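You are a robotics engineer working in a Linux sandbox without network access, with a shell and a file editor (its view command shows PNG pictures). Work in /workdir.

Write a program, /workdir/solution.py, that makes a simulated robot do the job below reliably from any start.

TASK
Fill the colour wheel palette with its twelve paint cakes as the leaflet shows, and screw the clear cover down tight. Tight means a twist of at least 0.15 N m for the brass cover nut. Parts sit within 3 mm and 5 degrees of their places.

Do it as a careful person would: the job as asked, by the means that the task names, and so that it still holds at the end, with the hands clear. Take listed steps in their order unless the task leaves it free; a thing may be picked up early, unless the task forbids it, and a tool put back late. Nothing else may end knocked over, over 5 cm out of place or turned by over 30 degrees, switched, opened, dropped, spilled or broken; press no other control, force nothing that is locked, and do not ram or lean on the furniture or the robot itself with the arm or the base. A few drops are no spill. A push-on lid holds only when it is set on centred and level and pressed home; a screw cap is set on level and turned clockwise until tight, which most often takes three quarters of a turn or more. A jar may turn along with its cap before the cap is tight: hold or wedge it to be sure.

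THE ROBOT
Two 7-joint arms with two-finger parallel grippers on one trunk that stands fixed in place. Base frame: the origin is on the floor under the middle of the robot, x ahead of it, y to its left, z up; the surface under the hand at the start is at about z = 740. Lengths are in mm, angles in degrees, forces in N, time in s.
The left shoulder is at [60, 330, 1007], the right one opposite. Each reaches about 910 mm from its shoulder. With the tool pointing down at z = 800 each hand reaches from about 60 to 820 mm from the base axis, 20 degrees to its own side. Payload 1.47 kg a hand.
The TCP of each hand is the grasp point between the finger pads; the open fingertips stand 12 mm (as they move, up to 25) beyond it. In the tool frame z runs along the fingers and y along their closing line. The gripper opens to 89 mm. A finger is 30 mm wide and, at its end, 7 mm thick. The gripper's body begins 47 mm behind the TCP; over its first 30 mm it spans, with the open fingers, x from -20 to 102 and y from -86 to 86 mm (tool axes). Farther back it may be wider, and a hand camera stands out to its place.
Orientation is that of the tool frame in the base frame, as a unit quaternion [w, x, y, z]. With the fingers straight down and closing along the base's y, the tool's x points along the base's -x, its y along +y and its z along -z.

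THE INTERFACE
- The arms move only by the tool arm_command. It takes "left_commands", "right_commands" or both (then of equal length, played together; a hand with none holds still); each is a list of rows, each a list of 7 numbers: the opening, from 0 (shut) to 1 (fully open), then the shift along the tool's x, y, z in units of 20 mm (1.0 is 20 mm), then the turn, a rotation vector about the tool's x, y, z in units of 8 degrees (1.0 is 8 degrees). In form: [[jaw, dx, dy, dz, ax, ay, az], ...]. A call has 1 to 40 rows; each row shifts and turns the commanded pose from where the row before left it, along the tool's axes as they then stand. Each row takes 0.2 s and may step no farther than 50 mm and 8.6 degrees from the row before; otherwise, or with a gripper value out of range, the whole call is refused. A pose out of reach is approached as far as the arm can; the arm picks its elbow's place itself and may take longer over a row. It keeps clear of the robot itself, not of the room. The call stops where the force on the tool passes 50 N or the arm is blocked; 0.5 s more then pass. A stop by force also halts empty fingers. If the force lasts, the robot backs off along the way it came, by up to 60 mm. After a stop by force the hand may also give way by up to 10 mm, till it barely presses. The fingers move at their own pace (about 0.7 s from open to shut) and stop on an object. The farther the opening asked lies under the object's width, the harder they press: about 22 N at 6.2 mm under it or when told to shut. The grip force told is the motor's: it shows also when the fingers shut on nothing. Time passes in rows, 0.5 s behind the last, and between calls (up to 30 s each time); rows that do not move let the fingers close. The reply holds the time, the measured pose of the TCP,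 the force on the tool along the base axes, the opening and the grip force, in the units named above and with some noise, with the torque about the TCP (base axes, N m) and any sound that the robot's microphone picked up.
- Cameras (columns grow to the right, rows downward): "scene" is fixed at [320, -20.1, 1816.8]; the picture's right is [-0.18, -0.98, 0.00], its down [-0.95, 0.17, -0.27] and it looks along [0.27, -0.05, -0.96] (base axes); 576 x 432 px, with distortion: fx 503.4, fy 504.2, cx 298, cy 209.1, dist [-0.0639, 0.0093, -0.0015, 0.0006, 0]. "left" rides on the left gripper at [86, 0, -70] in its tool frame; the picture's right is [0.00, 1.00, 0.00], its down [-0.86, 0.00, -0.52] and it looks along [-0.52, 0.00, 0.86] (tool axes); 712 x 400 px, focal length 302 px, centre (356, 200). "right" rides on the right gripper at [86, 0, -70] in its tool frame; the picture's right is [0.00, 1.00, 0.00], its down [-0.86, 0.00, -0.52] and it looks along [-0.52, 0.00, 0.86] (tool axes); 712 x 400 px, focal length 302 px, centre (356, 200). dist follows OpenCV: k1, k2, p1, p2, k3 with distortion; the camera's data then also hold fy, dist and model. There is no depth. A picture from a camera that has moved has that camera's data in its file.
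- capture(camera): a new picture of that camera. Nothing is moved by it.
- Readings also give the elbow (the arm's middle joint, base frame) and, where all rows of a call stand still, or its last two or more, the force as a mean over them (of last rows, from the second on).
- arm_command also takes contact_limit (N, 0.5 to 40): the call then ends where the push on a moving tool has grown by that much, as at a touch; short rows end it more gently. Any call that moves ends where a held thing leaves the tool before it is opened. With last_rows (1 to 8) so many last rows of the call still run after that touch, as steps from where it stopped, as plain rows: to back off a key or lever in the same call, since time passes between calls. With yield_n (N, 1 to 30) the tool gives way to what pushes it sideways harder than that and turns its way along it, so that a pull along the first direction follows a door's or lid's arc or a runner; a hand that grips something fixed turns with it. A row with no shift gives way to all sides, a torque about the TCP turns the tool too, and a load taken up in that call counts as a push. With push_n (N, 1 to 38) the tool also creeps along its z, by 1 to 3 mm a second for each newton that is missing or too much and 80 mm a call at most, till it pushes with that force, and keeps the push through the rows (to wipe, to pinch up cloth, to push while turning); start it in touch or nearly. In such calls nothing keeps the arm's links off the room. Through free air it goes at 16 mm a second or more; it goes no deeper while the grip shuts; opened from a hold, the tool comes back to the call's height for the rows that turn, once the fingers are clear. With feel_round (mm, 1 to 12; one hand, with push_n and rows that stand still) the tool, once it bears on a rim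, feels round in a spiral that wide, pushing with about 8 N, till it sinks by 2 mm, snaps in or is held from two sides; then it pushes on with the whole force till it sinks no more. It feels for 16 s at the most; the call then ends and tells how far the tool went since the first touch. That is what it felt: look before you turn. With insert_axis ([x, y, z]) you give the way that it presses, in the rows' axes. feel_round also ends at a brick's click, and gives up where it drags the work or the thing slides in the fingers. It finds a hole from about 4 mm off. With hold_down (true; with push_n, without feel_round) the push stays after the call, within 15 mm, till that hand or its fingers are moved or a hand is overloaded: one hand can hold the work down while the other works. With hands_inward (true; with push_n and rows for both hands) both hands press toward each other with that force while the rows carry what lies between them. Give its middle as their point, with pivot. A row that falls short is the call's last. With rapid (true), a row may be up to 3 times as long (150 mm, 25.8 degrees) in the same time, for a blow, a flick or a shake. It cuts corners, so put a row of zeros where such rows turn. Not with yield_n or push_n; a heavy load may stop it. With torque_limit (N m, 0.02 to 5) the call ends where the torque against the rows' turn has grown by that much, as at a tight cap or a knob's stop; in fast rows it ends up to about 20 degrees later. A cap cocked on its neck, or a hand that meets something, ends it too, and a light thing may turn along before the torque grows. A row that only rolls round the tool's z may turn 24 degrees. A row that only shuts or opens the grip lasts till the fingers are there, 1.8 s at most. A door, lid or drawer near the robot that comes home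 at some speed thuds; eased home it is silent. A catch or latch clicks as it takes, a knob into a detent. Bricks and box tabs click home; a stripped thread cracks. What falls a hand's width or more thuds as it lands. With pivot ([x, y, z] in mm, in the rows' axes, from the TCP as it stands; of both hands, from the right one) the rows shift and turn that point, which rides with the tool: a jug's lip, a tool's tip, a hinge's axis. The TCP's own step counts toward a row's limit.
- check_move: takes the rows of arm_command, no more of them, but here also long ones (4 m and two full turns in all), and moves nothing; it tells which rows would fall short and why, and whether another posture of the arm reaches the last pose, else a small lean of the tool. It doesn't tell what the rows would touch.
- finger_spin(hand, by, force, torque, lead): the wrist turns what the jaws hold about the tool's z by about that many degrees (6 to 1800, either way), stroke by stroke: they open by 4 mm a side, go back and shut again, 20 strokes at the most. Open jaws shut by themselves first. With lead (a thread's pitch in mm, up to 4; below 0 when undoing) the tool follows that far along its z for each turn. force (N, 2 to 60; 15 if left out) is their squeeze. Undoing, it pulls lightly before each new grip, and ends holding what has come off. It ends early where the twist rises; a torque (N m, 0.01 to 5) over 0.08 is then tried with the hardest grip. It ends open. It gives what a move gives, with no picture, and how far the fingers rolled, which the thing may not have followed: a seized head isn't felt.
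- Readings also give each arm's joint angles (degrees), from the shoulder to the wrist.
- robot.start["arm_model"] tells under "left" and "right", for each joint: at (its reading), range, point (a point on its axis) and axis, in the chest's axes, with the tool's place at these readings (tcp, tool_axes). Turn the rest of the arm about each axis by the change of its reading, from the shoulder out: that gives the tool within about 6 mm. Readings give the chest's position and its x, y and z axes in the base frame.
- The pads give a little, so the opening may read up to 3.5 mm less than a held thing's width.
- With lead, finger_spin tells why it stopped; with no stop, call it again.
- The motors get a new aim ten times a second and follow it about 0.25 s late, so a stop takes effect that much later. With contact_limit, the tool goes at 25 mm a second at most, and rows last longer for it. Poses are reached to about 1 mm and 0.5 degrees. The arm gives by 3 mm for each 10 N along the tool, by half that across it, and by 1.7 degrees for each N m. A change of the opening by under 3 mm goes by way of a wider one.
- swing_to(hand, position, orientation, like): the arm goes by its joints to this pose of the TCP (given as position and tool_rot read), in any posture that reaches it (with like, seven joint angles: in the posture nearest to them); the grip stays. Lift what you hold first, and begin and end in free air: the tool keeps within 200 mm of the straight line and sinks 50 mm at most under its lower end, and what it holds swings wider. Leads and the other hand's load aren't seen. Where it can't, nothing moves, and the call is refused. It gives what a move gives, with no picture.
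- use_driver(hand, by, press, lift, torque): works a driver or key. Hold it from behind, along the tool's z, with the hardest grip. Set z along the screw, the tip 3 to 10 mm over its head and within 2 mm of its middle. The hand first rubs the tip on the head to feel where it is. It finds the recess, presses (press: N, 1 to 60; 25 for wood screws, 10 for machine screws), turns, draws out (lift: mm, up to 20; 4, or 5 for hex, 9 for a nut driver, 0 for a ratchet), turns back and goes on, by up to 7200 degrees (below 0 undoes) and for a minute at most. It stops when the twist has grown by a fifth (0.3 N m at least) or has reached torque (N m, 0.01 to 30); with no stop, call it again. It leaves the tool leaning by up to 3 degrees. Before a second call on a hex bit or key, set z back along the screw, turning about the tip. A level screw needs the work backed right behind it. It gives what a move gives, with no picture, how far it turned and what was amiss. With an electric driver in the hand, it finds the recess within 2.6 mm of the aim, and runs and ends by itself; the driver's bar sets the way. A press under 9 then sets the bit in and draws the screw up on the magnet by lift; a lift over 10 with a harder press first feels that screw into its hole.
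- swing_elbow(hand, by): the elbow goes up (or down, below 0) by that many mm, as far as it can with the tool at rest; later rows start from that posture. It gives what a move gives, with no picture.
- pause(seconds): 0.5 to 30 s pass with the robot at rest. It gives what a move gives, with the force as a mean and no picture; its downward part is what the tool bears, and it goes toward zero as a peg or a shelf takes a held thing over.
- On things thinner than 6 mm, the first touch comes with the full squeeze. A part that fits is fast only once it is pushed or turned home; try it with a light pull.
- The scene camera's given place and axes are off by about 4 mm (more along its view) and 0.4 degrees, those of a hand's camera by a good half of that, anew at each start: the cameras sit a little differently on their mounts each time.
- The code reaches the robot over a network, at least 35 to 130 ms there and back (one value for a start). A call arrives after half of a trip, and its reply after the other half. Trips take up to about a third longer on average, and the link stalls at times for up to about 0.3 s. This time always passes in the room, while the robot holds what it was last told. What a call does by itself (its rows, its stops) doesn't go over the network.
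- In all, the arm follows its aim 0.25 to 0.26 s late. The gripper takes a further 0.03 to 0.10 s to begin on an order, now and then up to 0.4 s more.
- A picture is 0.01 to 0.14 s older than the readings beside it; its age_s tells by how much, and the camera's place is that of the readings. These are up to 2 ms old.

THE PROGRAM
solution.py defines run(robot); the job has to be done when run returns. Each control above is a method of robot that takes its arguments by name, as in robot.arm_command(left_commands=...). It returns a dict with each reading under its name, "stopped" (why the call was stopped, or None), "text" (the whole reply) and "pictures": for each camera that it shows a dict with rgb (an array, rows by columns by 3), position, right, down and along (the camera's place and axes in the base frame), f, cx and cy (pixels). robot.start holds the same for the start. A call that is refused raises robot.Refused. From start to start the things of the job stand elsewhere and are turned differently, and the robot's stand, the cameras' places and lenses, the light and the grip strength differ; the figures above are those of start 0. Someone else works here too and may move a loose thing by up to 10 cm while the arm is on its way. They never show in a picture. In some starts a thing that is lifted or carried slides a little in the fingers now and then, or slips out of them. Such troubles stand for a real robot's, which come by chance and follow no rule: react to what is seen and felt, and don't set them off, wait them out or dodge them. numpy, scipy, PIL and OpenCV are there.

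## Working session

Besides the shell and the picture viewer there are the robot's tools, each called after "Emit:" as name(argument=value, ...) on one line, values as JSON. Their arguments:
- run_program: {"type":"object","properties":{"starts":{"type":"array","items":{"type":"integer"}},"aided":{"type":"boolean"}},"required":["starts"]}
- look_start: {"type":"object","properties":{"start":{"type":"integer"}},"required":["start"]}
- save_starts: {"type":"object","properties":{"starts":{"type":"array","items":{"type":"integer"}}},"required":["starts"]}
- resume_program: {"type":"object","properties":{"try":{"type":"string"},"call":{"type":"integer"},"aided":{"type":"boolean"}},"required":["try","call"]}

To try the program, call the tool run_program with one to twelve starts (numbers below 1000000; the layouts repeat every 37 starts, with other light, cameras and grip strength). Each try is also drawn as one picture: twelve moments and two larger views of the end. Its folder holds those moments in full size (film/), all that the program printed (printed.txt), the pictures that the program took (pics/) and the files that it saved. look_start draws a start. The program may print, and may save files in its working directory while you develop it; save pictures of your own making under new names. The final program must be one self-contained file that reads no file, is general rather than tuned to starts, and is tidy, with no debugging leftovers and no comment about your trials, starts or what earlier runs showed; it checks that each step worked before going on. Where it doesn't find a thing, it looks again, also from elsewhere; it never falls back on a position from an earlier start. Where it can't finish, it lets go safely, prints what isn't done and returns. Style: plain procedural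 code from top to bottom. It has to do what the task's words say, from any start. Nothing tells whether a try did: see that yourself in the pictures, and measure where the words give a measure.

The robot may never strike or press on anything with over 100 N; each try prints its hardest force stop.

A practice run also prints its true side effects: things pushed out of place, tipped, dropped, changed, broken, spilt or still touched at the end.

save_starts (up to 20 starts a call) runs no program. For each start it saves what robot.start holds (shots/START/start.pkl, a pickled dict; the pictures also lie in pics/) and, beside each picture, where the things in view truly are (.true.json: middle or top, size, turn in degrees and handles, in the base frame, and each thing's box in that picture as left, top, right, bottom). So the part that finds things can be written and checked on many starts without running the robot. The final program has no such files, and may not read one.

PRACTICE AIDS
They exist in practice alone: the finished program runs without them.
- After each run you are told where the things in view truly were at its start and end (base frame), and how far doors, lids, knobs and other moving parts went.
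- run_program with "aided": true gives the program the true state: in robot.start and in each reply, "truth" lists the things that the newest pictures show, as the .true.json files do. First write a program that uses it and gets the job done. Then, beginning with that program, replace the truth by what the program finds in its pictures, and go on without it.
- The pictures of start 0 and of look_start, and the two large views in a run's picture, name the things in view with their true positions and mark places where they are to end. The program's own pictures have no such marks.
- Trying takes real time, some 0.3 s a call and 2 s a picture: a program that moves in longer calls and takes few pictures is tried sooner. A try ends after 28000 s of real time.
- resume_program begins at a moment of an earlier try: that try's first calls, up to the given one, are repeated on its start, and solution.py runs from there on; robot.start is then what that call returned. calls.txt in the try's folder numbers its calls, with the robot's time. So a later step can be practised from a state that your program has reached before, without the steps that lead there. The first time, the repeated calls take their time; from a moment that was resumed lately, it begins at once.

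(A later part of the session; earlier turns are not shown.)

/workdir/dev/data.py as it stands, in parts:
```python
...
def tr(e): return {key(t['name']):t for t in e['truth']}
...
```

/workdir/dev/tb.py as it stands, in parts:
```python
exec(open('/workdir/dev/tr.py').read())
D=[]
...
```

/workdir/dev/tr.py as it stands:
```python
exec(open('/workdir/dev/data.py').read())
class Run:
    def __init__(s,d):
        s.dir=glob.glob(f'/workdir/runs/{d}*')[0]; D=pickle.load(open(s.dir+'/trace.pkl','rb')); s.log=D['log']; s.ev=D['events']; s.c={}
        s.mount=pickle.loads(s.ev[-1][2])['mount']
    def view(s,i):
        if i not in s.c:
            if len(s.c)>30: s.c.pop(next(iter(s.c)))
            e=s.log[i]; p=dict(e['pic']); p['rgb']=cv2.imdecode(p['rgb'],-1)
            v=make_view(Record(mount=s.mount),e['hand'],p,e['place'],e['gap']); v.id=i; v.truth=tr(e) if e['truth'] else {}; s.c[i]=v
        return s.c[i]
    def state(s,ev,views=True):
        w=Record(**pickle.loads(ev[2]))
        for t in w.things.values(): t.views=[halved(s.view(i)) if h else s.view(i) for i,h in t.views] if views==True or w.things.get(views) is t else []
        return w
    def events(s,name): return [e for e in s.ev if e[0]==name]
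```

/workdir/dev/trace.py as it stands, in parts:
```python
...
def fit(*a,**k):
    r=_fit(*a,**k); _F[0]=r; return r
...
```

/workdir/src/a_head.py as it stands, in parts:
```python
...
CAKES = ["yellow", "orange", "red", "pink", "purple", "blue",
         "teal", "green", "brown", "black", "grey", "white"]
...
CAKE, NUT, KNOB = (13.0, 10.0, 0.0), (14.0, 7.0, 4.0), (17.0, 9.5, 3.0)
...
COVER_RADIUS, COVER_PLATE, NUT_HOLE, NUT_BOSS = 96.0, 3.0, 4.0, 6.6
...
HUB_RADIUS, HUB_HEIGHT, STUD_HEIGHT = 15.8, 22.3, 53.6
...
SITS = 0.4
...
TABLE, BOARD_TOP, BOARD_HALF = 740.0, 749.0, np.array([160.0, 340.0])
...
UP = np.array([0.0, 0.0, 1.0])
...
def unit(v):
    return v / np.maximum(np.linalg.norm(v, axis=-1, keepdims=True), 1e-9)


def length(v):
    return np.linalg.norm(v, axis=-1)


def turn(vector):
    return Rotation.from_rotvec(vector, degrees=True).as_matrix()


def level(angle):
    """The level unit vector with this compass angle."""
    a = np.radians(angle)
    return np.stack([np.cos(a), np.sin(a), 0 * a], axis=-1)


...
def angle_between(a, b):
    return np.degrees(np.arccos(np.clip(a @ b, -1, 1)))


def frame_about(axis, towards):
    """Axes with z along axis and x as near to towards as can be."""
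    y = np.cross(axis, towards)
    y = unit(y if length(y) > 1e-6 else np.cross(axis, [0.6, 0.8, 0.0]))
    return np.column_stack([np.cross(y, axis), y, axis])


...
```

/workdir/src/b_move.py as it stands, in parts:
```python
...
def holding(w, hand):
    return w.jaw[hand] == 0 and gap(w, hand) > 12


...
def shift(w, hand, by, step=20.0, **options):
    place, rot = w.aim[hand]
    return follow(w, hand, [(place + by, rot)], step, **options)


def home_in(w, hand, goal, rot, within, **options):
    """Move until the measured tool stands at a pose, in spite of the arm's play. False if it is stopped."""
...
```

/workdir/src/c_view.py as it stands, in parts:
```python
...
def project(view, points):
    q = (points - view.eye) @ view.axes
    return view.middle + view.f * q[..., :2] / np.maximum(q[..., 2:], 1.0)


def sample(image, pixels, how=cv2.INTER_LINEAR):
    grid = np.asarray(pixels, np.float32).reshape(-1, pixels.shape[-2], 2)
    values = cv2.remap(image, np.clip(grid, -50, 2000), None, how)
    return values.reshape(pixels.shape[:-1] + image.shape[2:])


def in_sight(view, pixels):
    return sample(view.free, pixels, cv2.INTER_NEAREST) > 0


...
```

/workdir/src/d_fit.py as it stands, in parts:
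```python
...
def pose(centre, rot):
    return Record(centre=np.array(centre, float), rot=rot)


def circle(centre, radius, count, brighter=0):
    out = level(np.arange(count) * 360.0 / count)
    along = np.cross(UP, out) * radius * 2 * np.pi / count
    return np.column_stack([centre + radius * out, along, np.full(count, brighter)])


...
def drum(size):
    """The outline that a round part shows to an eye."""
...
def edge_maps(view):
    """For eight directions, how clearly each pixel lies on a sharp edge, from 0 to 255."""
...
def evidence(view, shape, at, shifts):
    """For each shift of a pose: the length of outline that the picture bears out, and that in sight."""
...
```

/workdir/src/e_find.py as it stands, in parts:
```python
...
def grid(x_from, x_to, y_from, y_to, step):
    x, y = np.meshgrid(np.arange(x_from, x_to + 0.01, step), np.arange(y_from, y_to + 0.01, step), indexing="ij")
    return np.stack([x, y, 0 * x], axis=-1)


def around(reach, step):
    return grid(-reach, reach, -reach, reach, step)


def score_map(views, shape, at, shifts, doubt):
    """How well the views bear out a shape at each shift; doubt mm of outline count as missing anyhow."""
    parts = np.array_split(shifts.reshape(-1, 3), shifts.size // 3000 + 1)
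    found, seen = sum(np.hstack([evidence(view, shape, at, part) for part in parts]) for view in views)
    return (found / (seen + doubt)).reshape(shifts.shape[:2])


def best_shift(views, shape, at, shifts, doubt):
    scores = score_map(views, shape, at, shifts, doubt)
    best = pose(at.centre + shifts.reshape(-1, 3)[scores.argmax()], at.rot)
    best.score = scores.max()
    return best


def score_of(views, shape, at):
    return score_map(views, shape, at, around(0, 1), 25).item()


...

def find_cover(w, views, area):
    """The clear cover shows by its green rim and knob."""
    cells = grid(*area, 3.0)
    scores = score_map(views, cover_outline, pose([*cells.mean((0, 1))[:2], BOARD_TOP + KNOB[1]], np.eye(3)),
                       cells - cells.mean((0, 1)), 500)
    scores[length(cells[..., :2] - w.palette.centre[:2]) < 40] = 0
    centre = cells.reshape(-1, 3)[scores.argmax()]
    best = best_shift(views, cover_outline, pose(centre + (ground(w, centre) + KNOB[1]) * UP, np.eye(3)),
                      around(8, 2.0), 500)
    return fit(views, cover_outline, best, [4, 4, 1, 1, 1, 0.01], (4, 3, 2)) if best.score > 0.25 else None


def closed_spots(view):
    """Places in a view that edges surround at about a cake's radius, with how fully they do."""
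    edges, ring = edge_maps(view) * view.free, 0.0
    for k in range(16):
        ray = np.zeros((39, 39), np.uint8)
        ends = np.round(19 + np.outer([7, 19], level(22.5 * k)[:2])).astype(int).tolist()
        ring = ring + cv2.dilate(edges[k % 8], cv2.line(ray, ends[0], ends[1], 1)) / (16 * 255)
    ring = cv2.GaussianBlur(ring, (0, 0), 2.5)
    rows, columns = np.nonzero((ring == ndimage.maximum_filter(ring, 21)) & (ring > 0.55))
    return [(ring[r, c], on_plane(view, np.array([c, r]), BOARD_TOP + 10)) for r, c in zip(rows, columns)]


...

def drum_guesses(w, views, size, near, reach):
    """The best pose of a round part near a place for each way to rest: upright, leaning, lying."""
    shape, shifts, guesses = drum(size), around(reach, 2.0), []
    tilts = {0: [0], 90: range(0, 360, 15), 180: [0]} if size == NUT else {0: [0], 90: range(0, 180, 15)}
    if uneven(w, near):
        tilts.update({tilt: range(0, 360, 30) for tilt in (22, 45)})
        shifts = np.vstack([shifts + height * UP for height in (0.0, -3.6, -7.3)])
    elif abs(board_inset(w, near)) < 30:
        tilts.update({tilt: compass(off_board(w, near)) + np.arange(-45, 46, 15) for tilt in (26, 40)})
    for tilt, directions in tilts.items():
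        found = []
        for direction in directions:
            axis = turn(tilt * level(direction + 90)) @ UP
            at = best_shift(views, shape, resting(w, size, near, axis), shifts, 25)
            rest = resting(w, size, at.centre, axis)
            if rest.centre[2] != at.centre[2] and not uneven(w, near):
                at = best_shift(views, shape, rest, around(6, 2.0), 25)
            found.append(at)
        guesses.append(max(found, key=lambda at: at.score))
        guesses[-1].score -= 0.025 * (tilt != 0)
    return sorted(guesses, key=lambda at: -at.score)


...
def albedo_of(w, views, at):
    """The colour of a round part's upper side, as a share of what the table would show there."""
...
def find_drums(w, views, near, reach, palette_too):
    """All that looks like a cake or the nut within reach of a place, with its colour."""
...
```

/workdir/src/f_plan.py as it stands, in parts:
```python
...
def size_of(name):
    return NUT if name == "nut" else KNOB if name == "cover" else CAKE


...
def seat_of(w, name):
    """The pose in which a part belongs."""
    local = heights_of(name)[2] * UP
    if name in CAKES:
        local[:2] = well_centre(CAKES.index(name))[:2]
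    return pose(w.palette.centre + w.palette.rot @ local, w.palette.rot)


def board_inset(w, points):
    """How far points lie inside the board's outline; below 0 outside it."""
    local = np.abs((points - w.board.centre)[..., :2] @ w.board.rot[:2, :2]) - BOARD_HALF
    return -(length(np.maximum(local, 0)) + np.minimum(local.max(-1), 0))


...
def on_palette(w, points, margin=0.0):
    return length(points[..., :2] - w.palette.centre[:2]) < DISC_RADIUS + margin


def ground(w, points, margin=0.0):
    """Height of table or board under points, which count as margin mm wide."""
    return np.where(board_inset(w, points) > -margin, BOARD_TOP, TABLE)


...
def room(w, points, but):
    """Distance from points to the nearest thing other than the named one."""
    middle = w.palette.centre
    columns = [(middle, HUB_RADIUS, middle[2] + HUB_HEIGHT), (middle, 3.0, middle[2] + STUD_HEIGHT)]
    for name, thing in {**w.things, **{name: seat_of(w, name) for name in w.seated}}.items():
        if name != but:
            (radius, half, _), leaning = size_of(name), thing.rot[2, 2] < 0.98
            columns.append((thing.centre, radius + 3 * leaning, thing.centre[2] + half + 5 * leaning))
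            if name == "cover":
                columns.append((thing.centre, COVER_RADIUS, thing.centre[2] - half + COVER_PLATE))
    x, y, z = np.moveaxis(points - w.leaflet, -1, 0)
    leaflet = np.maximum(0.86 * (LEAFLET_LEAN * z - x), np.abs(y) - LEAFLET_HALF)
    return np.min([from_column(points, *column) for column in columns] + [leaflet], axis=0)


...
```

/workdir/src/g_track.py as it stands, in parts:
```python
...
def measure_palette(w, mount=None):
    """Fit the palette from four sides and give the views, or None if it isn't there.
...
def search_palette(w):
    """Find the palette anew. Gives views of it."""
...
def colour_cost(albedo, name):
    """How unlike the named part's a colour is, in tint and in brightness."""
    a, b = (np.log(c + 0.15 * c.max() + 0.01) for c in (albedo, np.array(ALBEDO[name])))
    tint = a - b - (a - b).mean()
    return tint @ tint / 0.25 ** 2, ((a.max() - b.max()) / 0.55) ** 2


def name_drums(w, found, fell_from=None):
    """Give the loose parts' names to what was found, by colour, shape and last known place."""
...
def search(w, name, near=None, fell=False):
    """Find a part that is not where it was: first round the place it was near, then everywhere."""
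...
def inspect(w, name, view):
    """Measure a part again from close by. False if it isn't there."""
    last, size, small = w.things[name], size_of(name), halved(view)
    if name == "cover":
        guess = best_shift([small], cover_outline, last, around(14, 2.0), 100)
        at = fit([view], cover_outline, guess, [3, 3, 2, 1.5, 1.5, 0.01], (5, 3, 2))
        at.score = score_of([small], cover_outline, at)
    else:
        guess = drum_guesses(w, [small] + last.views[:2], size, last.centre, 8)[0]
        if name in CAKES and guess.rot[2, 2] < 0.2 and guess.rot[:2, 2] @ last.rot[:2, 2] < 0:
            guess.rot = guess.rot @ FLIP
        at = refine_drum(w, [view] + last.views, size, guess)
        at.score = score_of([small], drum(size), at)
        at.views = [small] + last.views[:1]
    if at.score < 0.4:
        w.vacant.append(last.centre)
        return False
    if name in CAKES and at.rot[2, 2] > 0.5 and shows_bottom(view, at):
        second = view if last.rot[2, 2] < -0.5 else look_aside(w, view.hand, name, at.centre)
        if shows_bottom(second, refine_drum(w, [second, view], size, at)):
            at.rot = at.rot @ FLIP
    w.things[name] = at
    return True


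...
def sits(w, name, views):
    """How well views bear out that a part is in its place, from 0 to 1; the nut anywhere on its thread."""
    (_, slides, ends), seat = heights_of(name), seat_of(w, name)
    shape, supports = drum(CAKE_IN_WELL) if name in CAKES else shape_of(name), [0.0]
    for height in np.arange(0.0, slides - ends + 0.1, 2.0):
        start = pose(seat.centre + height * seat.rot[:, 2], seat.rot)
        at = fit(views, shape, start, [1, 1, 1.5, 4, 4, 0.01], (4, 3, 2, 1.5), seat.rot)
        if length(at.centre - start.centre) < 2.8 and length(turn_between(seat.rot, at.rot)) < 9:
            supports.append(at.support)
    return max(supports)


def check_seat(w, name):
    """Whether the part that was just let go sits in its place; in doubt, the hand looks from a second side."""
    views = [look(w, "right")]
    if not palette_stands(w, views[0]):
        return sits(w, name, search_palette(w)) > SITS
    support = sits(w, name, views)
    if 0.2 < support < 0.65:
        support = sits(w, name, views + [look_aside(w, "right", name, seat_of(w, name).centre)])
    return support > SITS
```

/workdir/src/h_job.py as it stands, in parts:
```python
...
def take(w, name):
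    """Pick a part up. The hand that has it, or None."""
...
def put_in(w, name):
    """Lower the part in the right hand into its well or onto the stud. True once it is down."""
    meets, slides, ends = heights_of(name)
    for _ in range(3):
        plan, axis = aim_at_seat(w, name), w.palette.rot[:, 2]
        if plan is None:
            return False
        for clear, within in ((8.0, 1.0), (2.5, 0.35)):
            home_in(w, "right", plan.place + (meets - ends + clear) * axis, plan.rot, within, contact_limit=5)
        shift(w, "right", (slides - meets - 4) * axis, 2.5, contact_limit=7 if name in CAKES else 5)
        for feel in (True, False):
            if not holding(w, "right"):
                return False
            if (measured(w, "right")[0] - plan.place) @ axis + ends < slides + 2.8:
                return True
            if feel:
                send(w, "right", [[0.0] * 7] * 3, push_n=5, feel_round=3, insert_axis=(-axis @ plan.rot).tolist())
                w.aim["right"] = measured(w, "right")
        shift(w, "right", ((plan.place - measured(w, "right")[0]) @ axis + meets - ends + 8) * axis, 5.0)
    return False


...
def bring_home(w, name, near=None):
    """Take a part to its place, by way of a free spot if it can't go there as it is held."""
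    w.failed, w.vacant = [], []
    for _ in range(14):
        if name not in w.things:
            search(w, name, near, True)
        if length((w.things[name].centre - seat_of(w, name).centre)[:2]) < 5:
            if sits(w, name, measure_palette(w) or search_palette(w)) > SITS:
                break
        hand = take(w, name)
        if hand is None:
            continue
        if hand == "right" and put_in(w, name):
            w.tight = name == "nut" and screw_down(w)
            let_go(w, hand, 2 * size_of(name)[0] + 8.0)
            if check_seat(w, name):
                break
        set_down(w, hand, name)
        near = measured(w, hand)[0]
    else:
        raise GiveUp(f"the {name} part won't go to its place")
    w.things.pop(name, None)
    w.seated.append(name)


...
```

Emit:
run_program(starts=[15,16,17,19], aided=true)

```text
start 15: the program ran to its end; ended at 1389 s after 930 calls; force stops 0; side effects: none; picture: runs/018_start15/film.png
truly, at the start (base frame, mm): colour wheel palette middle [541.0, -141.0, 780.0], turned 2.0 degrees; yellow paint cake middle [533.0, 99.0, 759.0], turned 162.0 degrees; orange paint cake middle [669.0, 118.0, 759.0], turned 171.0 degrees; red paint cake middle [304.0, -97.0, 750.0], turned -135.0 degrees; pink paint cake middle [685.0, 226.0, 750.0], turned 175.0 degrees; purple paint cake middle [406.0, 28.0, 750.0], turned -73.0 degrees; blue paint cake middle [488.0, 187.0, 754.0], turned 141.0 degrees; teal paint cake middle [476.0, -297.0, 759.0], turned -82.0 degrees; green paint cake middle [565.0, 229.0, 750.0], turned 96.0 degrees; brown paint cake middle [755.0, -26.0, 759.0], turned 125.0 degrees; black paint cake middle [399.0, -38.0, 750.0], turned 178.0 degrees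; grey paint cake middle [689.0, -144.0, 759.0], turned 9.0 degrees; white paint cake middle [645.0, 39.0, 759.0], turned -84.0 degrees; clear palette cover middle [600.0, -470.0, 758.0], turned -31.0 degrees; brass cover nut middle [391.0, -84.0, 747.0], turned 93.0 degrees; paint project board middle [610.0, -165.0, 744.0], turned -90.0 degrees
truly, at the end (base frame, mm): colour wheel palette middle [541.0, -141.0, 780.0], turned 2.0 degrees; yellow paint cake middle [539.0, -66.0, 768.0], turned 141.0 degrees; orange paint cake middle [576.0, -75.0, 768.0], turned 115.0 degrees; red paint cake middle [605.0, -101.0, 768.0], turned 141.0 degrees; pink paint cake middle [616.0, -138.0, 768.0], turned 70.0 degrees; purple paint cake middle [607.0, -176.0, 768.0], turned -53.0 degrees; blue paint cake middle [582.0, -204.0, 768.0], turned -168.0 degrees; teal paint cake middle [544.0, -215.0, 768.0], turned -71.0 degrees; green paint cake middle [506.0, -208.0, 768.0], turned 51.0 degrees; brown paint cake middle [478.0, -181.0, 768.0], turned 40.0 degrees; black paint cake middle [466.0, -144.0, 768.0], turned 38.0 degrees; grey paint cake middle [751.0, -137.0, 762.0], turned 125.0 degrees; white paint cake middle [501.0, -77.0, 768.0], turned -88.0 degrees; clear palette cover middle [564.0, -242.0, 783.0], turned 0.0 degrees; brass cover nut middle [390.0, -84.0, 747.0], turned 93.0 degrees; paint project board middle [610.0, -165.0, 744.0], turned -90.0 degrees
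Stopped: the cover part won't go to its place
Not in place: cover, nut
calls 930 pics 183 cpu 235 elbow (361.0, 4) wall 493

start 16: the program ran to its end; ended at 1590 s after 907 calls; force stops 0; side effects: none; picture: runs/018_start16/film.png
truly, at the start (base frame, mm): colour wheel palette middle [570.0, -165.0, 780.0], turned -90.0 degrees; yellow paint cake middle [568.0, 167.0, 759.0], turned -12.0 degrees; orange paint cake middle [617.0, -4.0, 759.0], turned -149.0 degrees; red paint cake middle [471.0, 211.0, 750.0], turned -151.0 degrees; pink paint cake middle [676.0, 15.0, 759.0], turned -175.0 degrees; purple paint cake middle [614.0, 121.0, 759.0], turned 146.0 degrees; blue paint cake middle [516.0, 66.0, 759.0], turned -147.0 degrees; teal paint cake middle [816.0, 91.0, 750.0], turned 145.0 degrees; green paint cake middle [715.0, 160.0, 759.0], turned 93.0 degrees; brown paint cake middle [299.0, 8.0, 750.0], turned -27.0 degrees; black paint cake middle [386.0, -25.0, 750.0], turned -64.0 degrees; grey paint cake middle [370.0, 52.0, 750.0], turned 99.0 degrees; white paint cake middle [758.0, 91.0, 759.0], turned -90.0 degrees; clear palette cover middle [582.0, -467.0, 758.0], turned -12.0 degrees; brass cover nut middle [409.0, -273.0, 747.0], turned -74.0 degrees; paint project board middle [610.0, -165.0, 744.0], turned -90.0 degrees
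truly, at the end (base frame, mm): colour wheel palette middle [569.0, -168.0, 780.0], turned -89.0 degrees; yellow paint cake middle [644.0, -167.0, 768.0], turned -53.0 degrees; orange paint cake middle [634.0, -205.0, 768.0], turned -108.0 degrees; red paint cake middle [606.0, -232.0, 768.0], turned -149.0 degrees; pink paint cake middle [570.0, -242.0, 768.0], turned 171.0 degrees; purple paint cake middle [532.0, -233.0, 768.0], turned 94.0 degrees; blue paint cake middle [504.0, -206.0, 768.0], turned 133.0 degrees; teal paint cake middle [494.0, -169.0, 768.0], turned 106.0 degrees; green paint cake middle [503.0, -131.0, 768.0], turned 127.0 degrees; brown paint cake middle [531.0, -104.0, 768.0], turned -37.0 degrees; black paint cake middle [568.0, -93.0, 768.0], turned -83.0 degrees; grey paint cake middle [364.0, 56.0, 750.0], turned 94.0 degrees; white paint cake middle [605.0, -103.0, 768.0], turned 32.0 degrees; clear palette cover middle [569.0, -168.0, 789.0], turned 17.0 degrees; brass cover nut middle [569.0, -168.0, 806.0], turned -82.0 degrees; paint project board middle [610.0, -165.0, 744.0], turned -90.0 degrees
Done.
calls 907 pics 168 cpu 210 elbow (373.6, 126) wall 492

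start 17: the program ran to its end; ended at 1385 s after 780 calls; force stops 0; side effects: none; picture: runs/018_start17/film.png
truly, at the start (base frame, mm): colour wheel palette middle [570.0, -165.0, 780.0], turned -90.0 degrees; yellow paint cake middle [475.0, -5.0, 759.0], turned -75.0 degrees; orange paint cake middle [548.0, 223.0, 750.0], turned -92.0 degrees; red paint cake middle [674.0, 167.0, 759.0], turned 52.0 degrees; pink paint cake middle [362.0, -30.0, 750.0], turned 113.0 degrees; purple paint cake middle [598.0, -3.0, 759.0], turned 140.0 degrees; blue paint cake middle [698.0, -14.0, 759.0], turned -118.0 degrees; teal paint cake middle [700.0, -122.0, 759.0], turned -23.0 degrees; green paint cake middle [597.0, 149.0, 759.0], turned -8.0 degrees; brown paint cake middle [359.0, -145.0, 750.0], turned -9.0 degrees; black paint cake middle [507.0, 148.0, 759.0], turned 109.0 degrees; grey paint cake middle [399.0, 48.0, 750.0], turned -12.0 degrees; white paint cake middle [747.0, 106.0, 759.0], turned -122.0 degrees; clear palette cover middle [517.0, -443.0, 758.0], turned -130.0 degrees; brass cover nut middle [394.0, -239.0, 747.0], turned -59.0 degrees; paint project board middle [610.0, -165.0, 744.0], turned -90.0 degrees
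truly, at the end (base frame, mm): colour wheel palette middle [568.0, -168.0, 780.0], turned -89.0 degrees; yellow paint cake middle [643.0, -166.0, 768.0], turned -104.0 degrees; orange paint cake middle [634.0, -204.0, 768.0], turned -63.0 degrees; red paint cake middle [607.0, -232.0, 768.0], turned 49.0 degrees; pink paint cake middle [569.0, -243.0, 768.0], turned 84.0 degrees; purple paint cake middle [531.0, -233.0, 768.0], turned 101.0 degrees; blue paint cake middle [504.0, -207.0, 768.0], turned -137.0 degrees; teal paint cake middle [493.0, -170.0, 768.0], turned 58.0 degrees; green paint cake middle [501.0, -133.0, 768.0], turned 27.0 degrees; brown paint cake middle [528.0, -104.0, 768.0], turned 0.0 degrees; black paint cake middle [566.0, -93.0, 768.0], turned 103.0 degrees; grey paint cake middle [404.0, 42.0, 750.0], turned -14.0 degrees; white paint cake middle [631.0, -129.0, 768.0], turned -43.0 degrees; clear palette cover middle [567.0, -168.0, 789.0], turned -100.0 degrees; brass cover nut middle [568.0, -168.0, 806.0], turned -83.0 degrees; paint project board middle [610.0, -165.0, 744.0], turned -90.0 degrees
Done.
calls 780 pics 127 cpu 207 elbow (361.7, 4) wall 493

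start 19: the program ran to its end; ended at 1340 s after 745 calls; force stops 0; side effects: none; picture: runs/018_start19/film.png
truly, at the start (base frame, mm): colour wheel palette middle [549.0, -161.0, 780.0], turned 92.0 degrees; yellow paint cake middle [618.0, 263.0, 750.0], turned -139.0 degrees; orange paint cake middle [704.0, -168.0, 759.0], turned -157.0 degrees; red paint cake middle [319.0, -30.0, 750.0], turned 120.0 degrees; pink paint cake middle [572.0, 65.0, 759.0], turned -17.0 degrees; purple paint cake middle [384.0, -87.0, 750.0], turned -3.0 degrees; blue paint cake middle [531.0, 108.0, 759.0], turned -92.0 degrees; teal paint cake middle [753.0, 208.0, 750.0], turned 45.0 degrees; green paint cake middle [546.0, 257.0, 750.0], turned 67.0 degrees; brown paint cake middle [557.0, 13.0, 759.0], turned 116.0 degrees; black paint cake middle [509.0, -13.0, 759.0], turned -62.0 degrees; grey paint cake middle [739.0, 59.0, 759.0], turned 133.0 degrees; white paint cake middle [476.0, 225.0, 750.0], turned -39.0 degrees; clear palette cover middle [596.0, -489.0, 758.0], turned 118.0 degrees; brass cover nut middle [387.0, -153.0, 747.0], turned -163.0 degrees; paint project board middle [610.0, -165.0, 744.0], turned -90.0 degrees
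truly, at the end (base frame, mm): colour wheel palette middle [549.0, -161.0, 780.0], turned 91.0 degrees; yellow paint cake middle [474.0, -163.0, 768.0], turned 61.0 degrees; orange paint cake middle [483.0, -125.0, 768.0], turned -97.0 degrees; red paint cake middle [510.0, -98.0, 768.0], turned 110.0 degrees; pink paint cake middle [547.0, -87.0, 768.0], turned -37.0 degrees; purple paint cake middle [585.0, -96.0, 768.0], turned -142.0 degrees; blue paint cake middle [613.0, -123.0, 768.0], turned -173.0 degrees; teal paint cake middle [624.0, -159.0, 768.0], turned -56.0 degrees; green paint cake middle [615.0, -197.0, 768.0], turned 100.0 degrees; brown paint cake middle [587.0, -225.0, 768.0], turned 68.0 degrees; black paint cake middle [551.0, -236.0, 768.0], turned -79.0 degrees; grey paint cake middle [513.0, -227.0, 768.0], turned 38.0 degrees; white paint cake middle [485.0, -201.0, 768.0], turned -133.0 degrees; clear palette cover middle [548.0, -161.0, 789.0], turned 148.0 degrees; brass cover nut middle [549.0, -161.0, 806.0], turned 166.0 degrees; paint project board middle [610.0, -165.0, 744.0], turned -90.0 degrees
Done.
calls 745 pics 123 cpu 198 elbow (372.6, 1) wall 493
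```

```bash
cd /workdir && for s in 17 16; do sed -n '/===== grey/,/===== cover/p' runs/018_start$s/trace.txt | grep -v "swing\|sits [yorpbt].* n4\|sits green" | cut -c8-160 | head -42; echo; done
```

```text
c465 bring_home ===== grey
c465   plan_grasp right [400.  49. 775.] h50 t0 cost0 True 
c468   inspect #71 True [399.1  47.8 750. ] t0>-137 s0.65 true [399.  48. 750.] t0 
c473   DROP grey right [399.5  47.3 815.7]
c473  take right gap 0.0 held [ 0.9  0.  25. ] lean 0 
c476  put_in False [ 0.9  0.3 31.4] 
c476  set_down None 
c476  search grey (array([ 603.7, -101.7,  824.1]), True) from #73
c482  search -> [ 633.9 -122.8  767.8] t0>0 s0.53 true [404.  42. 750.] t0 [14s]
c482   plan_grasp right [ 634. -123.  793.] h80 t0 cost1 True 
c490   inspect #75 True [ 632.6 -123.4  767.5] t0>149 s0.58 true [404.  42. 750.] t0 
c496   search grey (array([ 632.6, -123.4,  767.5]),) from #77
c504   search -> [ 568.1 -168.6  773.3] t45>-150 s0.50 true [404.  42. 750.] t0 [10s]
c504  take None [11s]
c504   plan_grasp right [ 557. -176.  794.] h15 t32 cost40 True 
c509   inspect #79 True [ 568.  -167.4  775.3] t43>-147 s0.52 true [404.  42. 750.] t0 
c516   search grey (array([ 568. , -167.4,  775.3]),) from #80
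c524   search -> [ 630.5 -129.9  771.9] t22>90 s0.54 true [404.  42. 750.] t0 [14s]
c524  take None [15s]
c524   plan_grasp right [ 631. -126.  797.] h-87 t8 cost11 True 
c532   inspect #82 True [ 631.7 -128.   763.1] t2>-103 s0.58 true [404.  42. 750.] t0 
c532  take None 
c532   plan_grasp right [ 632. -129.  793.] h-90 t2 cost44 True 
c535   inspect #84 True [ 631.4 -127.7  764.9] t3>-167 s0.49 true [404.  42. 750.] t0 
c540   search grey (array([ 631.4, -127.7,  764.9]),) from #85
c548   search -> [ 634.3 -124.   771.5] t0>0 s0.53 true [404.  42. 750.] t0 [10s]
c548  take None [11s]
c548   plan_grasp right [ 634. -124.  796.] h-60 t0 cost2 True 
c551   inspect #87 True [ 631.4 -125.9  765.6] t3>29 s0.49 true [404.  42. 750.] t0 
c551  take None 
c551   plan_grasp right [ 632. -125.  793.] h-60 t3 cost23 True 
c554   inspect #88 True [ 632.  -128.7  766.1] t6>21 s0.52 true [404.  42. 750.] t0 
c559   search grey (array([ 632. , -128.7,  766.1]),) from #89
c567   search -> [ 567.2 -165.7  773.3] t45>-150 s0.51 true [404.  42. 750.] t0 [9s]
c567  take None [10s]
c567   plan_grasp right [ 567. -166.  792.] h30 t0 cost43 False 
c572   inspect #91 False [ 571.4 -163.2  760.2] t1>-87 s0.38 true [404.  42. 750.] t0 
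c572   search grey (array([ 567.2, -165.7,  773.3]),) from #92
c578   search -> [ 629.8 -127.5  767.8] t0>0 s0.56 true [404.  42. 750.] t0 [13s]
c578  take None [15s]
c578   plan_grasp right [ 630. -128.  793.] h120 t0 cost2 True 
c586   inspect #94 True [ 629.7 -125.4  765.6] t175>-25 s0.60 true [404.  42. 750.] t0 

c467 bring_home ===== grey
c467   plan_grasp right [371.  53. 775.] h50 t0 cost0 True 
c472   inspect #78 True [370.2  51.8 749.9] t0>-102 s0.60 true [370.  52. 750.] t0 
c476   DROP grey right [370.3  52.3 816.4]
c476  take right gap 0.3 held [-0.7 -0.  25. ] lean -0 
c479  put_in False [ 0.6 -0.9 30.9] 
c479  set_down None 
c479  search grey (array([ 607.5, -103.2,  823.1]), True) from #80
c485  search -> [ 631.8 -131.6  767.3] t0>0 s0.49 true [364.  56. 750.] t0 [9s]
c485   plan_grasp right [ 632. -132.  792.] h-60 t0 cost2 True 
c488   inspect #82 True [ 634.5 -128.2  766.6] t6>3 s0.44 true [364.  56. 750.] t0 
c488  take None 
c488   plan_grasp right [ 637. -128.  793.] h90 t6 cost19 True 
c496   inspect #83 True [ 636.  -124.7  766.7] t173>80 s0.56 true [364.  56. 750.] t0 
c496  take None 
c496   plan_grasp right [ 637. -121.  792.] h80 t0 cost103 False 
c499   inspect #85 True [ 635.8 -121.2  771.1] t16>67 s0.60 true [364.  56. 750.] t0 
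c506   search grey (array([ 635.8, -121.2,  771.1]),) from #86
c514   search -> [ 636.1 -125.   767.3] t0>0 s0.48 true [364.  56. 750.] t0 [14s]
c514  take None [15s]
c514   plan_grasp right [ 636. -125.  792.] h-60 t0 cost2 True 
c517   inspect #88 True [ 635.9 -126.8  765.6] t3>109 s0.42 true [364.  56. 750.] t0 
c517  take None 
c517   plan_grasp right [ 635. -125.  793.] h-70 t3 cost20 True 
c523   inspect #89 True [ 633.5 -132.   765. ] t177>30 s0.53 true [364.  56. 750.] t0 
c523  take None 
c523   plan_grasp right [ 629. -127.  794.] h121 t8 cost146 False 
c528   inspect #91 False [ 636.4 -132.4  766.5] t7>-85 s0.39 true [364.  56. 750.] t0 
c528   search grey (array([ 633.5, -132. ,  765. ]),) from #92
c536   search -> [ 574.3 -169.3  763.5] t22>60 s0.45 true [364.  56. 750.] t0 [10s]
c536  take None [11s]
c536   plan_grasp right [ 574. -166.  788.] h44 t8 cost49 True 
c541   inspect #94 False [ 574.2 -169.   762.1] t20>58 s0.40 true [364.  56. 750.] t0 
c541   search grey (array([ 574.3, -169.3,  763.5]),) from #95
c547   search -> [ 604.7 -105.5  767.3] t0>0 s0.47 true [364.  56. 750.] t0 [12s]
c547  take None [13s]
c563  measure_palette True [ 569.4 -167.3  756.5] t0>63 yaw 0.5 sup 0.74 true [ 569. -167.  780.] t0 
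c563  sits grey n4 0.35 off [-0.4 -1.  -0.1] tilt 2.3 sup 0.35 true [364.  56. 750.] t0 
c563   plan_grasp right [ 605. -106.  792.] h-30 t0 cost1 True 
c571   inspect #101 True [ 608.2 -105.5  764.9] t3>-41 s0.48 true [364.  56. 750.] t0 
c571  take None 
c585  measure_palette True [ 569.5 -167.3  756.6] t0>69 yaw 0.4 sup 0.73 true [ 569. -167.  780.] t0 
```

```bash
cd /workdir && cat > dev/empty.py <<'E'
exec(open('/workdir/dev/tr.py').read())
DISC=np.vstack([circle(0*UP,r,n)[:,:3] for r,n in ((2,4),(4.5,9),(7,14),(9,18))])
def clutter(v,at):
    px=project(v,at.centre+(10*UP+DISC)@at.rot.T)[None]; s=in_sight(v,px)[0]
    e=sample(edge_maps(v).max(0),px)[0]/255
    I=np.log(sample(cv2.GaussianBlur(v.rgb,(0,0),.7),px)[0].mean(1)+12)
    A=np.column_stack([DISC[:,:2],np.ones(len(DISC))]); r=I-A@np.linalg.lstsq(A,I,rcond=None)[0]
    return e.mean(),r.std(),s.mean()
out=[]
for d in sorted(glob.glob('/workdir/runs/01[56]_*')):
    R=Run(d.split('/')[-1]+'/../'+d.split('/')[-1]); done4=False
    for ev in R.events('sits'):
        name=ev[1][0]
        if name not in CAKES: continue
        w=R.state(ev,False); V=[R.view(i) for i in ev[1][1]]
        cases=[(name,1,V)]
        k=CAKES.index(name)
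        if len(V)==1 and k in(2,5,8,9,10): cases.append((CAKES[k+1],0,V))
        if len(V)==1 and k==0:
            V4=[R.view(i) for i in range(8,12)]; cases+=[(n,0,V4) for n in CAKES[1::3]]
        for n,lab,VV in cases:
            seat=seat_of(w,n); c=np.array([clutter(v,seat) for v in VV]); ok=c[:,2]>.9
            if ok.any(): out.append((lab,len(VV)>2,sits(w,n,VV),*c[ok,:2].mean(0),k))
O=np.array(out,float); np.save('/tmp/empty.npy',O)
for four in (0,1):
  for lab in (1,0):
    m=(O[:,0]==lab)&(O[:,1]==four); print('four',four,'cake',lab,m.sum(),*[np.percentile(O[m,j],[0,2,10,50,90,98,100]) for j in (2,3,4)],sep='\n   ')
E
python dev/empty.py
```

```text
four
   0
   cake
   1
   236
   [0.46 0.56 0.61 0.68 0.76 0.8  0.82]
   [0.08 0.11 0.16 0.24 0.32 0.37 0.39]
   [0.01 0.01 0.01 0.02 0.05 0.09 0.16]
four
   0
   cake
   0
   80
   [0.32 0.36 0.4  0.48 0.54 0.58 0.58]
   [0.28 0.46 0.48 0.55 0.6  0.63 0.64]
   [0.14 0.17 0.2  0.26 0.31 0.34 0.38]
four
   1
   cake
   1
   194
   [0.57 0.6  0.63 0.68 0.72 0.74 0.78]
   [0.02 0.06 0.1  0.19 0.25 0.29 0.32]
   [0.   0.01 0.01 0.01 0.02 0.03 0.03]
four
   1
   cake
   0
   64
   [0.   0.19 0.31 0.42 0.49 0.53 0.54]
   [0.45 0.46 0.47 0.5  0.55 0.58 0.59]
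   [0.16 0.16 0.18 0.2  0.28 0.3  0.3 ]
```

```bash
cd /workdir && cat > dev/colm.py <<'E'
exec(open('/workdir/dev/tr.py').read())
for d in sorted(glob.glob('/workdir/runs/'+sys.argv[1])):
    R=Run(d.split('/')[-1]+'/../'+d.split('/')[-1]); w=R.state(R.ev[0] if R.ev[0][0]!='palette_stands' else R.ev[0],True)
    def margin(A):
        C=np.array([[sum(colour_cost(a,n)) for a in A] for n in CAKES]); own=np.diag(C)
        M=C+C.T-own[:,None]-own[None]+np.eye(12)*999; i,j=np.unravel_index(M.argmin(),M.shape)
        return 'worst %s %.1f swap %s/%s %.1f'%(CAKES[own.argmax()],own.max(),CAKES[i],CAKES[j],M.min())
    s=margin([albedo_of(w,w.things[n].views,w.things[n]) for n in CAKES]) if all(n in w.things for n in CAKES) else 'missing'
    ev=[e for e in R.events('sits') if len(e[1][1])==4 and e[1][0]=='white'][-1]; w=R.state(ev,False); V=[R.view(i) for i in ev[1][1]]
    print(d.split('_')[-1],s,'|',margin([albedo_of(w,V,seat_of(w,n)) for n in CAKES]))
E
python dev/colm.py '01[56]_*'; sed -n '/===== cover/,$p' runs/018_start15/trace.txt | grep -v swing | cut -c8-150 | head -14; for s in 16 17 19; do grep -A4 "DROP cover\|DROP nut" runs/018_start$s/trace.txt | grep "DROP\|search ->" | cut -c8-150; done
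```

```text
start11 worst brown 0.5 swap grey/white 7.3 | worst grey 0.6 swap white/grey 7.4
start18 worst orange 0.5 swap grey/white 7.4 | worst brown 0.7 swap grey/white 6.9
start25 worst white 0.9 swap grey/white 3.4 | worst pink 0.8 swap grey/white 6.8
start29 worst red 0.4 swap grey/white 6.2 | worst grey 0.5 swap grey/white 7.6
start30 worst pink 0.5 swap white/grey 7.9 | worst orange 0.7 swap grey/white 8.3
start8 worst yellow 1.4 swap grey/white 5.7 | worst pink 1.1 swap grey/white 6.6
start39 worst pink 2.9 swap grey/white 7.7 | worst brown 0.8 swap grey/white 7.3
start40 worst yellow 0.6 swap grey/white 7.2 | worst blue 0.8 swap grey/white 8.5
start42 worst green 0.7 swap grey/white 8.3 | worst brown 1.1 swap grey/white 7.9
start43 worst blue 0.3 swap grey/white 8.0 | worst purple 1.4 swap grey/white 7.5
start44 worst yellow 0.5 swap orange/red 8.3 | worst orange 0.7 swap grey/white 8.3
start47 worst black 0.3 swap grey/white 8.4 | worst teal 1.0 swap grey/white 4.9
start49 worst white 0.5 swap grey/white 5.3 | worst white 0.5 swap grey/white 9.0
start50 worst red 0.3 swap orange/red 8.8 | worst pink 0.9 swap white/grey 7.7
start57 worst blue 0.2 swap grey/white 6.4 | worst teal 0.8 swap grey/white 8.2
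start70 worst yellow 1.4 swap orange/red 8.5 | worst white 0.4 swap grey/white 8.1
c600 bring_home ===== cover
c600   plan_grasp right [ 600. -468.  780.] h-10 t1 cost1 True 
c605   inspect #102 True [ 598.4 -469.4  756.6] t1>29 s0.80 true [ 600. -470.  758.] t0 
c612  take right gap 34.1 held [-1.1  0.  22.6] lean 0 
c613    DROP cover right [ 554.1 -202.3  864.2]
c613   travel FAILED right [ 542. -141.  867.] at [ 554. -202.  864.] J[  3.  15.  12. 116.  -4.  49.  -5.] 
c613  put_in False [ 12.1 -61.8  52.5] 
c613  set_down None 
c613  search cover (array([ 554.1, -202.3,  864.2]), True) from #103
c649  search -> [ 562.  -226.   758.2] t1>-176 true [ 562. -234.  789.] t19 [13s]
c649   plan_grasp right [ 561. -226.  793.] h10 t1 cost209 True 
c654   inspect #113 False [ 560.5 -228.   758.4] t0>176 s0.38 true [ 562. -234.  789.] t19 
c654   search cover (array([ 562. , -226. ,  758.2]),) from #114
c660   search -> [ 563.9 -226.7  758.1] t0>-53 true [ 562. -234.  789.] t19 
c830    DROP cover right [ 582.5 -468.4  859.1]
c866   DROP nut right [ 408.5 -271.9  826.2]
c698    DROP cover right [ 517.  -441.8  860.9]
c739   DROP nut right [ 394.9 -239.7  826.6]
c668    DROP cover right [ 579.7 -387.2  862.4]
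c705   DROP nut right [ 386.5 -151.6  815. ]
```

```bash
cd /workdir && python -c "
import cv2
a=cv2.imread('runs/018_start15/film.png'); cv2.imwrite('/tmp/a.png',a[600:,:640])"
```

```text
(no output)
```

View /tmp/a.png

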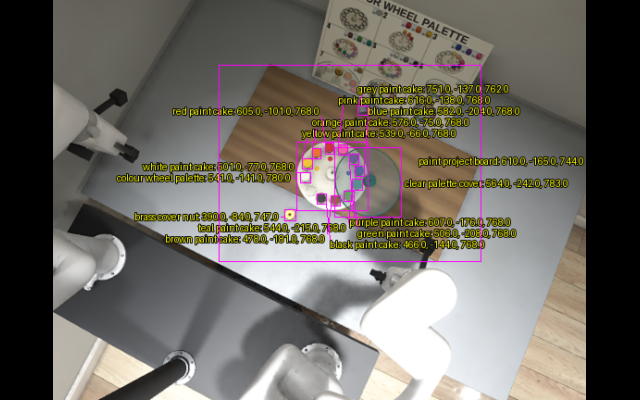

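```bash
cd /workdir && python - <<'E'
def sub(f,a,b):
    s=open(f).read(); assert s.count(a)==1,(f,a,s.count(a)); open(f,'w').write(s.replace(a,b))
e='src/e_find.py';g='src/g_track.py'; h='src/h_job.py'
s=open(e).read(); i=s.index('def find_cover('); j=s.index('def closed_spots(')
s=s[:i]+'''def cover_rest(w, places, axis):
    """Where the cover's middle rests over these places with this axis: on the ground, the stud or other parts."""
    props = [w.palette.centre + STUD_HEIGHT * UP]
    props += [at.centre + 10 * UP + 12 * unit(axis * [1, 1, 0]) for name, at in parts(w).items() if name != "cover"]
    away = np.array(props)[:, :2] - places[..., None, :2]
    propped = np.where(length(away) < COVER_RADIUS, np.array(props)[:, 2] + away @ axis[:2] / axis[2], 0.0).max(-1)
    grounded = ground(w, places + COVER_RADIUS * unit(axis * [1, 1, 0])) + COVER_RADIUS * length(axis[:2])
    return places * [1, 1, 0] + (np.maximum(grounded, propped * (axis[2] < 1))[..., None] + KNOB[1]) * UP


def find_cover(w, views, area):
    """The clear cover shows by its green rim and knob. It lies flat, or leans if it fell on something."""
    cells, middle, found = grid(*area, 3.0), np.array([np.mean(area[:2]), np.mean(area[2:]), BOARD_TOP]), []
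    leaning = [turn(tilt * level(a + 90)) @ UP for tilt in (5, 11, 16, 21) for a in range(0, 360, 30 if tilt < 6 else 15)]
    for axes in ([UP], leaning):
        for axis in axes:
            away = (cells - w.palette.centre)[..., :2]
            likely = (length(away) < 200) & (unit(away) @ unit(axis[:2]) > 0.8) if axis[2] < 0.99 else length(away) > 40
            if likely.any():
                found.append(best_shift(views, cover_outline, pose(middle, frame_about(axis, level(0))),
                                        cover_rest(w, cells[likely][None], axis) - middle, 500))
        spread = [4, 4, 1, 1, 1, 0.01] if len(axes) == 1 else [8, 8, 8, 5, 5, 0.01]
        fits = [fit(views, cover_outline, at, spread, (7, 5, 3, 2)) for at in sorted(found, key=lambda p: -p.score)[:6]]
        best = max(fits, key=lambda at: at.support)
        if best.support > 0.42 and score_map(views, cover_outline, best, around(0, 1), 500).item() > 0.3:
            return best
    return None


'''+s[j:]
open(e,'w').write(s)
sub(e,'''def drum_guesses(''','''def blemish(w, views, size, at):
    """An empty well has a cake's outline but not its smooth face. This is what to take off a score for that."""
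    if size != CAKE or "cover" in w.seated or not on_palette(w, at.centre):
        return 0.0
    face, rough = np.vstack([circle(0 * UP, r, 2 * r)[:, :3] for r in (2, 4, 7, 9)]), []
    for view in views:
        towards = unit(view.eye - at.centre) @ at.rot[:, 2]
        pixels = project(view, at.centre + (face + np.sign(towards) * CAKE[1] * UP) @ at.rot.T)[None]
        if abs(towards) > 0.35 and in_sight(view, pixels).all():
            tone = np.log(sample(view.rgb, pixels)[0].mean(1) + 12)
            rough.append(np.std(tone - face @ np.linalg.lstsq(face, tone, rcond=None)[0]))
    return 1.5 * max(0.0, np.mean(rough or [0.1]) - 0.04)


def drum_guesses(''')
sub(e,'''        guesses[-1].score -= 0.025 * (tilt != 0)
''','''        guesses[-1].score -= 0.025 * (tilt != 0) + blemish(w, views, size, guesses[-1])
''')
sub(g,'''        at.score = score_of([small], drum(size), at)
''','''        at.score = score_of([small], drum(size), at) - blemish(w, [view], size, at)
''')
sub(g,'''[3, 3, 2, 1.5, 1.5, 0.01], (5, 3, 2))''','''[3, 3, 2, 2, 2, 0.01], (7, 5, 3, 2))''')
sub(g,'''            supports.append(at.support)
''','''            supports.append(at.support - blemish(w, views, size_of(name), start))
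''')
sub(g,'''    if 0.2 < support < 0.65:''','''    if 0.1 < support < 0.65:''')
sub('src/f_plan.py','''def board_inset(''','''def parts(w):
    """The poses of all parts that are known, loose or seated."""
    return {**w.things, **{name: seat_of(w, name) for name in w.seated}}


def board_inset(''')
sub('src/f_plan.py','''in {**w.things, **{name: seat_of(w, name) for name in w.seated}}.items():''','''in parts(w).items():''')
sub(e,'''    parts = np.array_split(shifts.reshape(-1, 3), shifts.size // 3000 + 1)
    found, seen = sum(np.hstack([evidence(view, shape, at, part) for part in parts]) for view in views)''','''    batches = np.array_split(shifts.reshape(-1, 3), shifts.size // 3000 + 1)
    found, seen = sum(np.hstack([evidence(view, shape, at, batch) for batch in batches]) for view in views)''')
sub(h,'''        if name not in w.things:
            search(w, name, near, True)
        if length((w.things[name].centre - seat_of(w, name).centre)[:2]) < 5:
            if sits(w, name, measure_palette(w) or search_palette(w)) > SITS:
                break
        hand = take(w, name)
        if hand is None:
            continue
        if hand == "right" and put_in(w, name):
''','''        last = w.things[name].centre if name in w.things else near
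        if last is not None and length((last - seat_of(w, name).centre)[:2]) < 12:
            if sits(w, name, measure_palette(w) or search_palette(w)) > SITS:
                break
        if name not in w.things:
            search(w, name, near, True)
            continue
        hand = take(w, name)
        if hand is None:
            continue
        if hand == "right" and holding(w, hand) and put_in(w, name):
''')
sub(h,'''    for _ in range(14):''','''    for _ in range(18):''')
sub(h,'''            home_in(w, "right", plan.place + (meets - ends + clear) * axis, plan.rot, within, contact_limit=5)
        shift(w, "right", (slides - meets - 4) * axis, 2.5, contact_limit=7 if name in CAKES else 5)
''','''            home_in(w, "right", plan.place + (meets - ends + clear) * axis, plan.rot, within, contact_limit=5)
            if not holding(w, "right"):
                return False
        shift(w, "right", (slides - meets - 4) * axis, 2.5, contact_limit=7 if name in CAKES else 5)
''')
E
grep -n "parts\b" src/*.py | grep -v '"""' | cut -c1-110
cat > dev/srch.py <<'E'
# replay search events: python dev/srch.py run [name]
exec(open('/workdir/dev/tr.py').read())
for d in sorted(glob.glob('/workdir/runs/'+sys.argv[1])):
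    R=Run(d.split('/')[-1]+'/../'+d.split('/')[-1]); L=[l for l in open(R.dir+'/trace.txt') if ' from #' in l]; n=0; last=None
    for ev,l in zip(R.events('search'),L):
        name=ev[1][0]; i=int(l.split('#')[-1])
        if len(sys.argv)>2 and name not in sys.argv[2].split(','): continue
        w=R.state(ev,False)
        if len(ev[1])<2 or ev[1][1] is None or len(w.vacant)>2: continue
        n=n+1 if name==last else 0; last=name
        if n>1: continue
        V=[R.view(i),R.view(i+1)]; near=ev[1][1]; w.things.pop(name,None); T={**V[0].truth,**V[1].truth}.get(name); t0=time.time()
        if name=='cover': r=find_cover(w,V,(near[0]-140,near[0]+140,near[1]-140,near[1]+140)); s=r and r.support
        else:
            F=find_drums(w,V,near,190.,True); name_drums(w,F,near); r=w.things.get(name); s=r and r.score
        ok=r is not None and T and length(r.centre-T['centre'])<4
        onp=T and on_palette(w,np.array(T['centre']))
        if not ok or onp or name=='cover': print(d[-7:],i,name,r and (r.centre.round(1),round(angle_between(r.rot[:,2],UP)),round(s,2)),T and (T['centre'],T['tilt']),'ONPAL' if onp else '','%.0fs'%(time.time()-t0))
E
python dev/srch.py '018_*'
```

```text
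src/a_head.py:26:# The round parts: radius, half height, and the height of a narrower foot.
src/d_fit.py:36:        parts = [rim(eye, radius, half, 1, upper, 28), rim(eye, radius, foot - half, -1, lower
src/d_fit.py:38:            parts.append(circle(np.sign(eye[2]) * half * UP, NUT_HOLE, 10))
src/d_fit.py:40:                parts += [rim(eye, NUT_BOSS, -half, -1, 0.0, 16), rim(eye, NUT_BOSS, foot - ha
src/d_fit.py:44:                parts.append(line(out + (foot + lower - half) * UP, out + (half - upper) * UP,
src/d_fit.py:45:        return np.vstack(parts)
src/d_fit.py:55:    parts = [circle(0 * UP, DISC_RADIUS, 96), circle(HUB_HEIGHT * UP, HUB_RADIUS, 20)]
src/d_fit.py:56:    parts += [circle(DOT_CIRCLE * level(-30.0 * i), DOT_RADIUS, 16, 1) for i in dots]
src/d_fit.py:58:        parts += [circle(well_centre(i), WELL_INNER, 20, 1), circle(well_centre(i), WELL_OUTER
src/d_fit.py:59:    return lambda eye: np.vstack(parts)
src/e_find.py:133:    props += [at.centre + 10 * UP + 12 * unit(axis * [1, 1, 0]) for name, at in parts(w).ite
src/f_plan.py:23:def parts(w):
src/f_plan.py:67:    for name, thing in parts(w).items():
start15 22 red None ([280.0, -94.0, 750.0], 0)  12s
start15 79 grey None ([751.0, -137.0, 762.0], 90)  10s
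start15 103 cover (array([ 562.4, -233.8,  789.5]), 19, np.float64(0.75)) ([562.0, -234.0, 789.0], 19) ONPAL 7s
start15 114 cover (array([ 562.3, -233.8,  789.7]), 19, np.float64(0.83)) ([562.0, -234.0, 789.0], 19) ONPAL 7s
start16 46 teal (array([ 493.9, -167.5,  771.4]), 22, np.float32(0.56)) ([494.0, -168.0, 773.0], 35) ONPAL 6s
start16 80 grey None ([364.0, 56.0, 750.0], 0)  9s
start16 86 grey None ([364.0, 56.0, 750.0], 0)  10s
start16 149 grey (array([ 634. , -129.4,  767.1]), 0, np.float32(0.64)) ([364.0, 56.0, 750.0], 0)  11s
start16 156 cover (array([ 583. , -468.7,  759. ]), 0, np.float64(0.78)) ([583.0, -468.0, 758.0], 0)  0s
start17 38 blue (array([ 529.5, -191.5,  771.1]), 22, np.float32(0.69)) ([529.0, -191.0, 773.0], 154) ONPAL 9s
start17 73 grey None ([404.0, 42.0, 750.0], 0)  12s
start17 77 grey None ([404.0, 42.0, 750.0], 0)  11s
start17 115 cover (array([ 519.4, -442.8,  759.3]), 0, np.float64(0.84)) ([519.0, -443.0, 758.0], 0)  1s
start19 20 yellow (array([ 508.7, -153.3,  762.7]), 90, np.float64(0.51)) ([510.0, -150.0, 771.0], 90) ONPAL 13s
start19 49 purple (array([586.9, -96.2, 774.1]), 45, np.float32(0.59)) ([586.0, -96.0, 773.0], 40) ONPAL 14s
start19 111 cover (array([ 580.8, -392.1,  759.4]), 0, np.float64(0.86)) ([580.0, -392.0, 758.0], 0)  0s
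```

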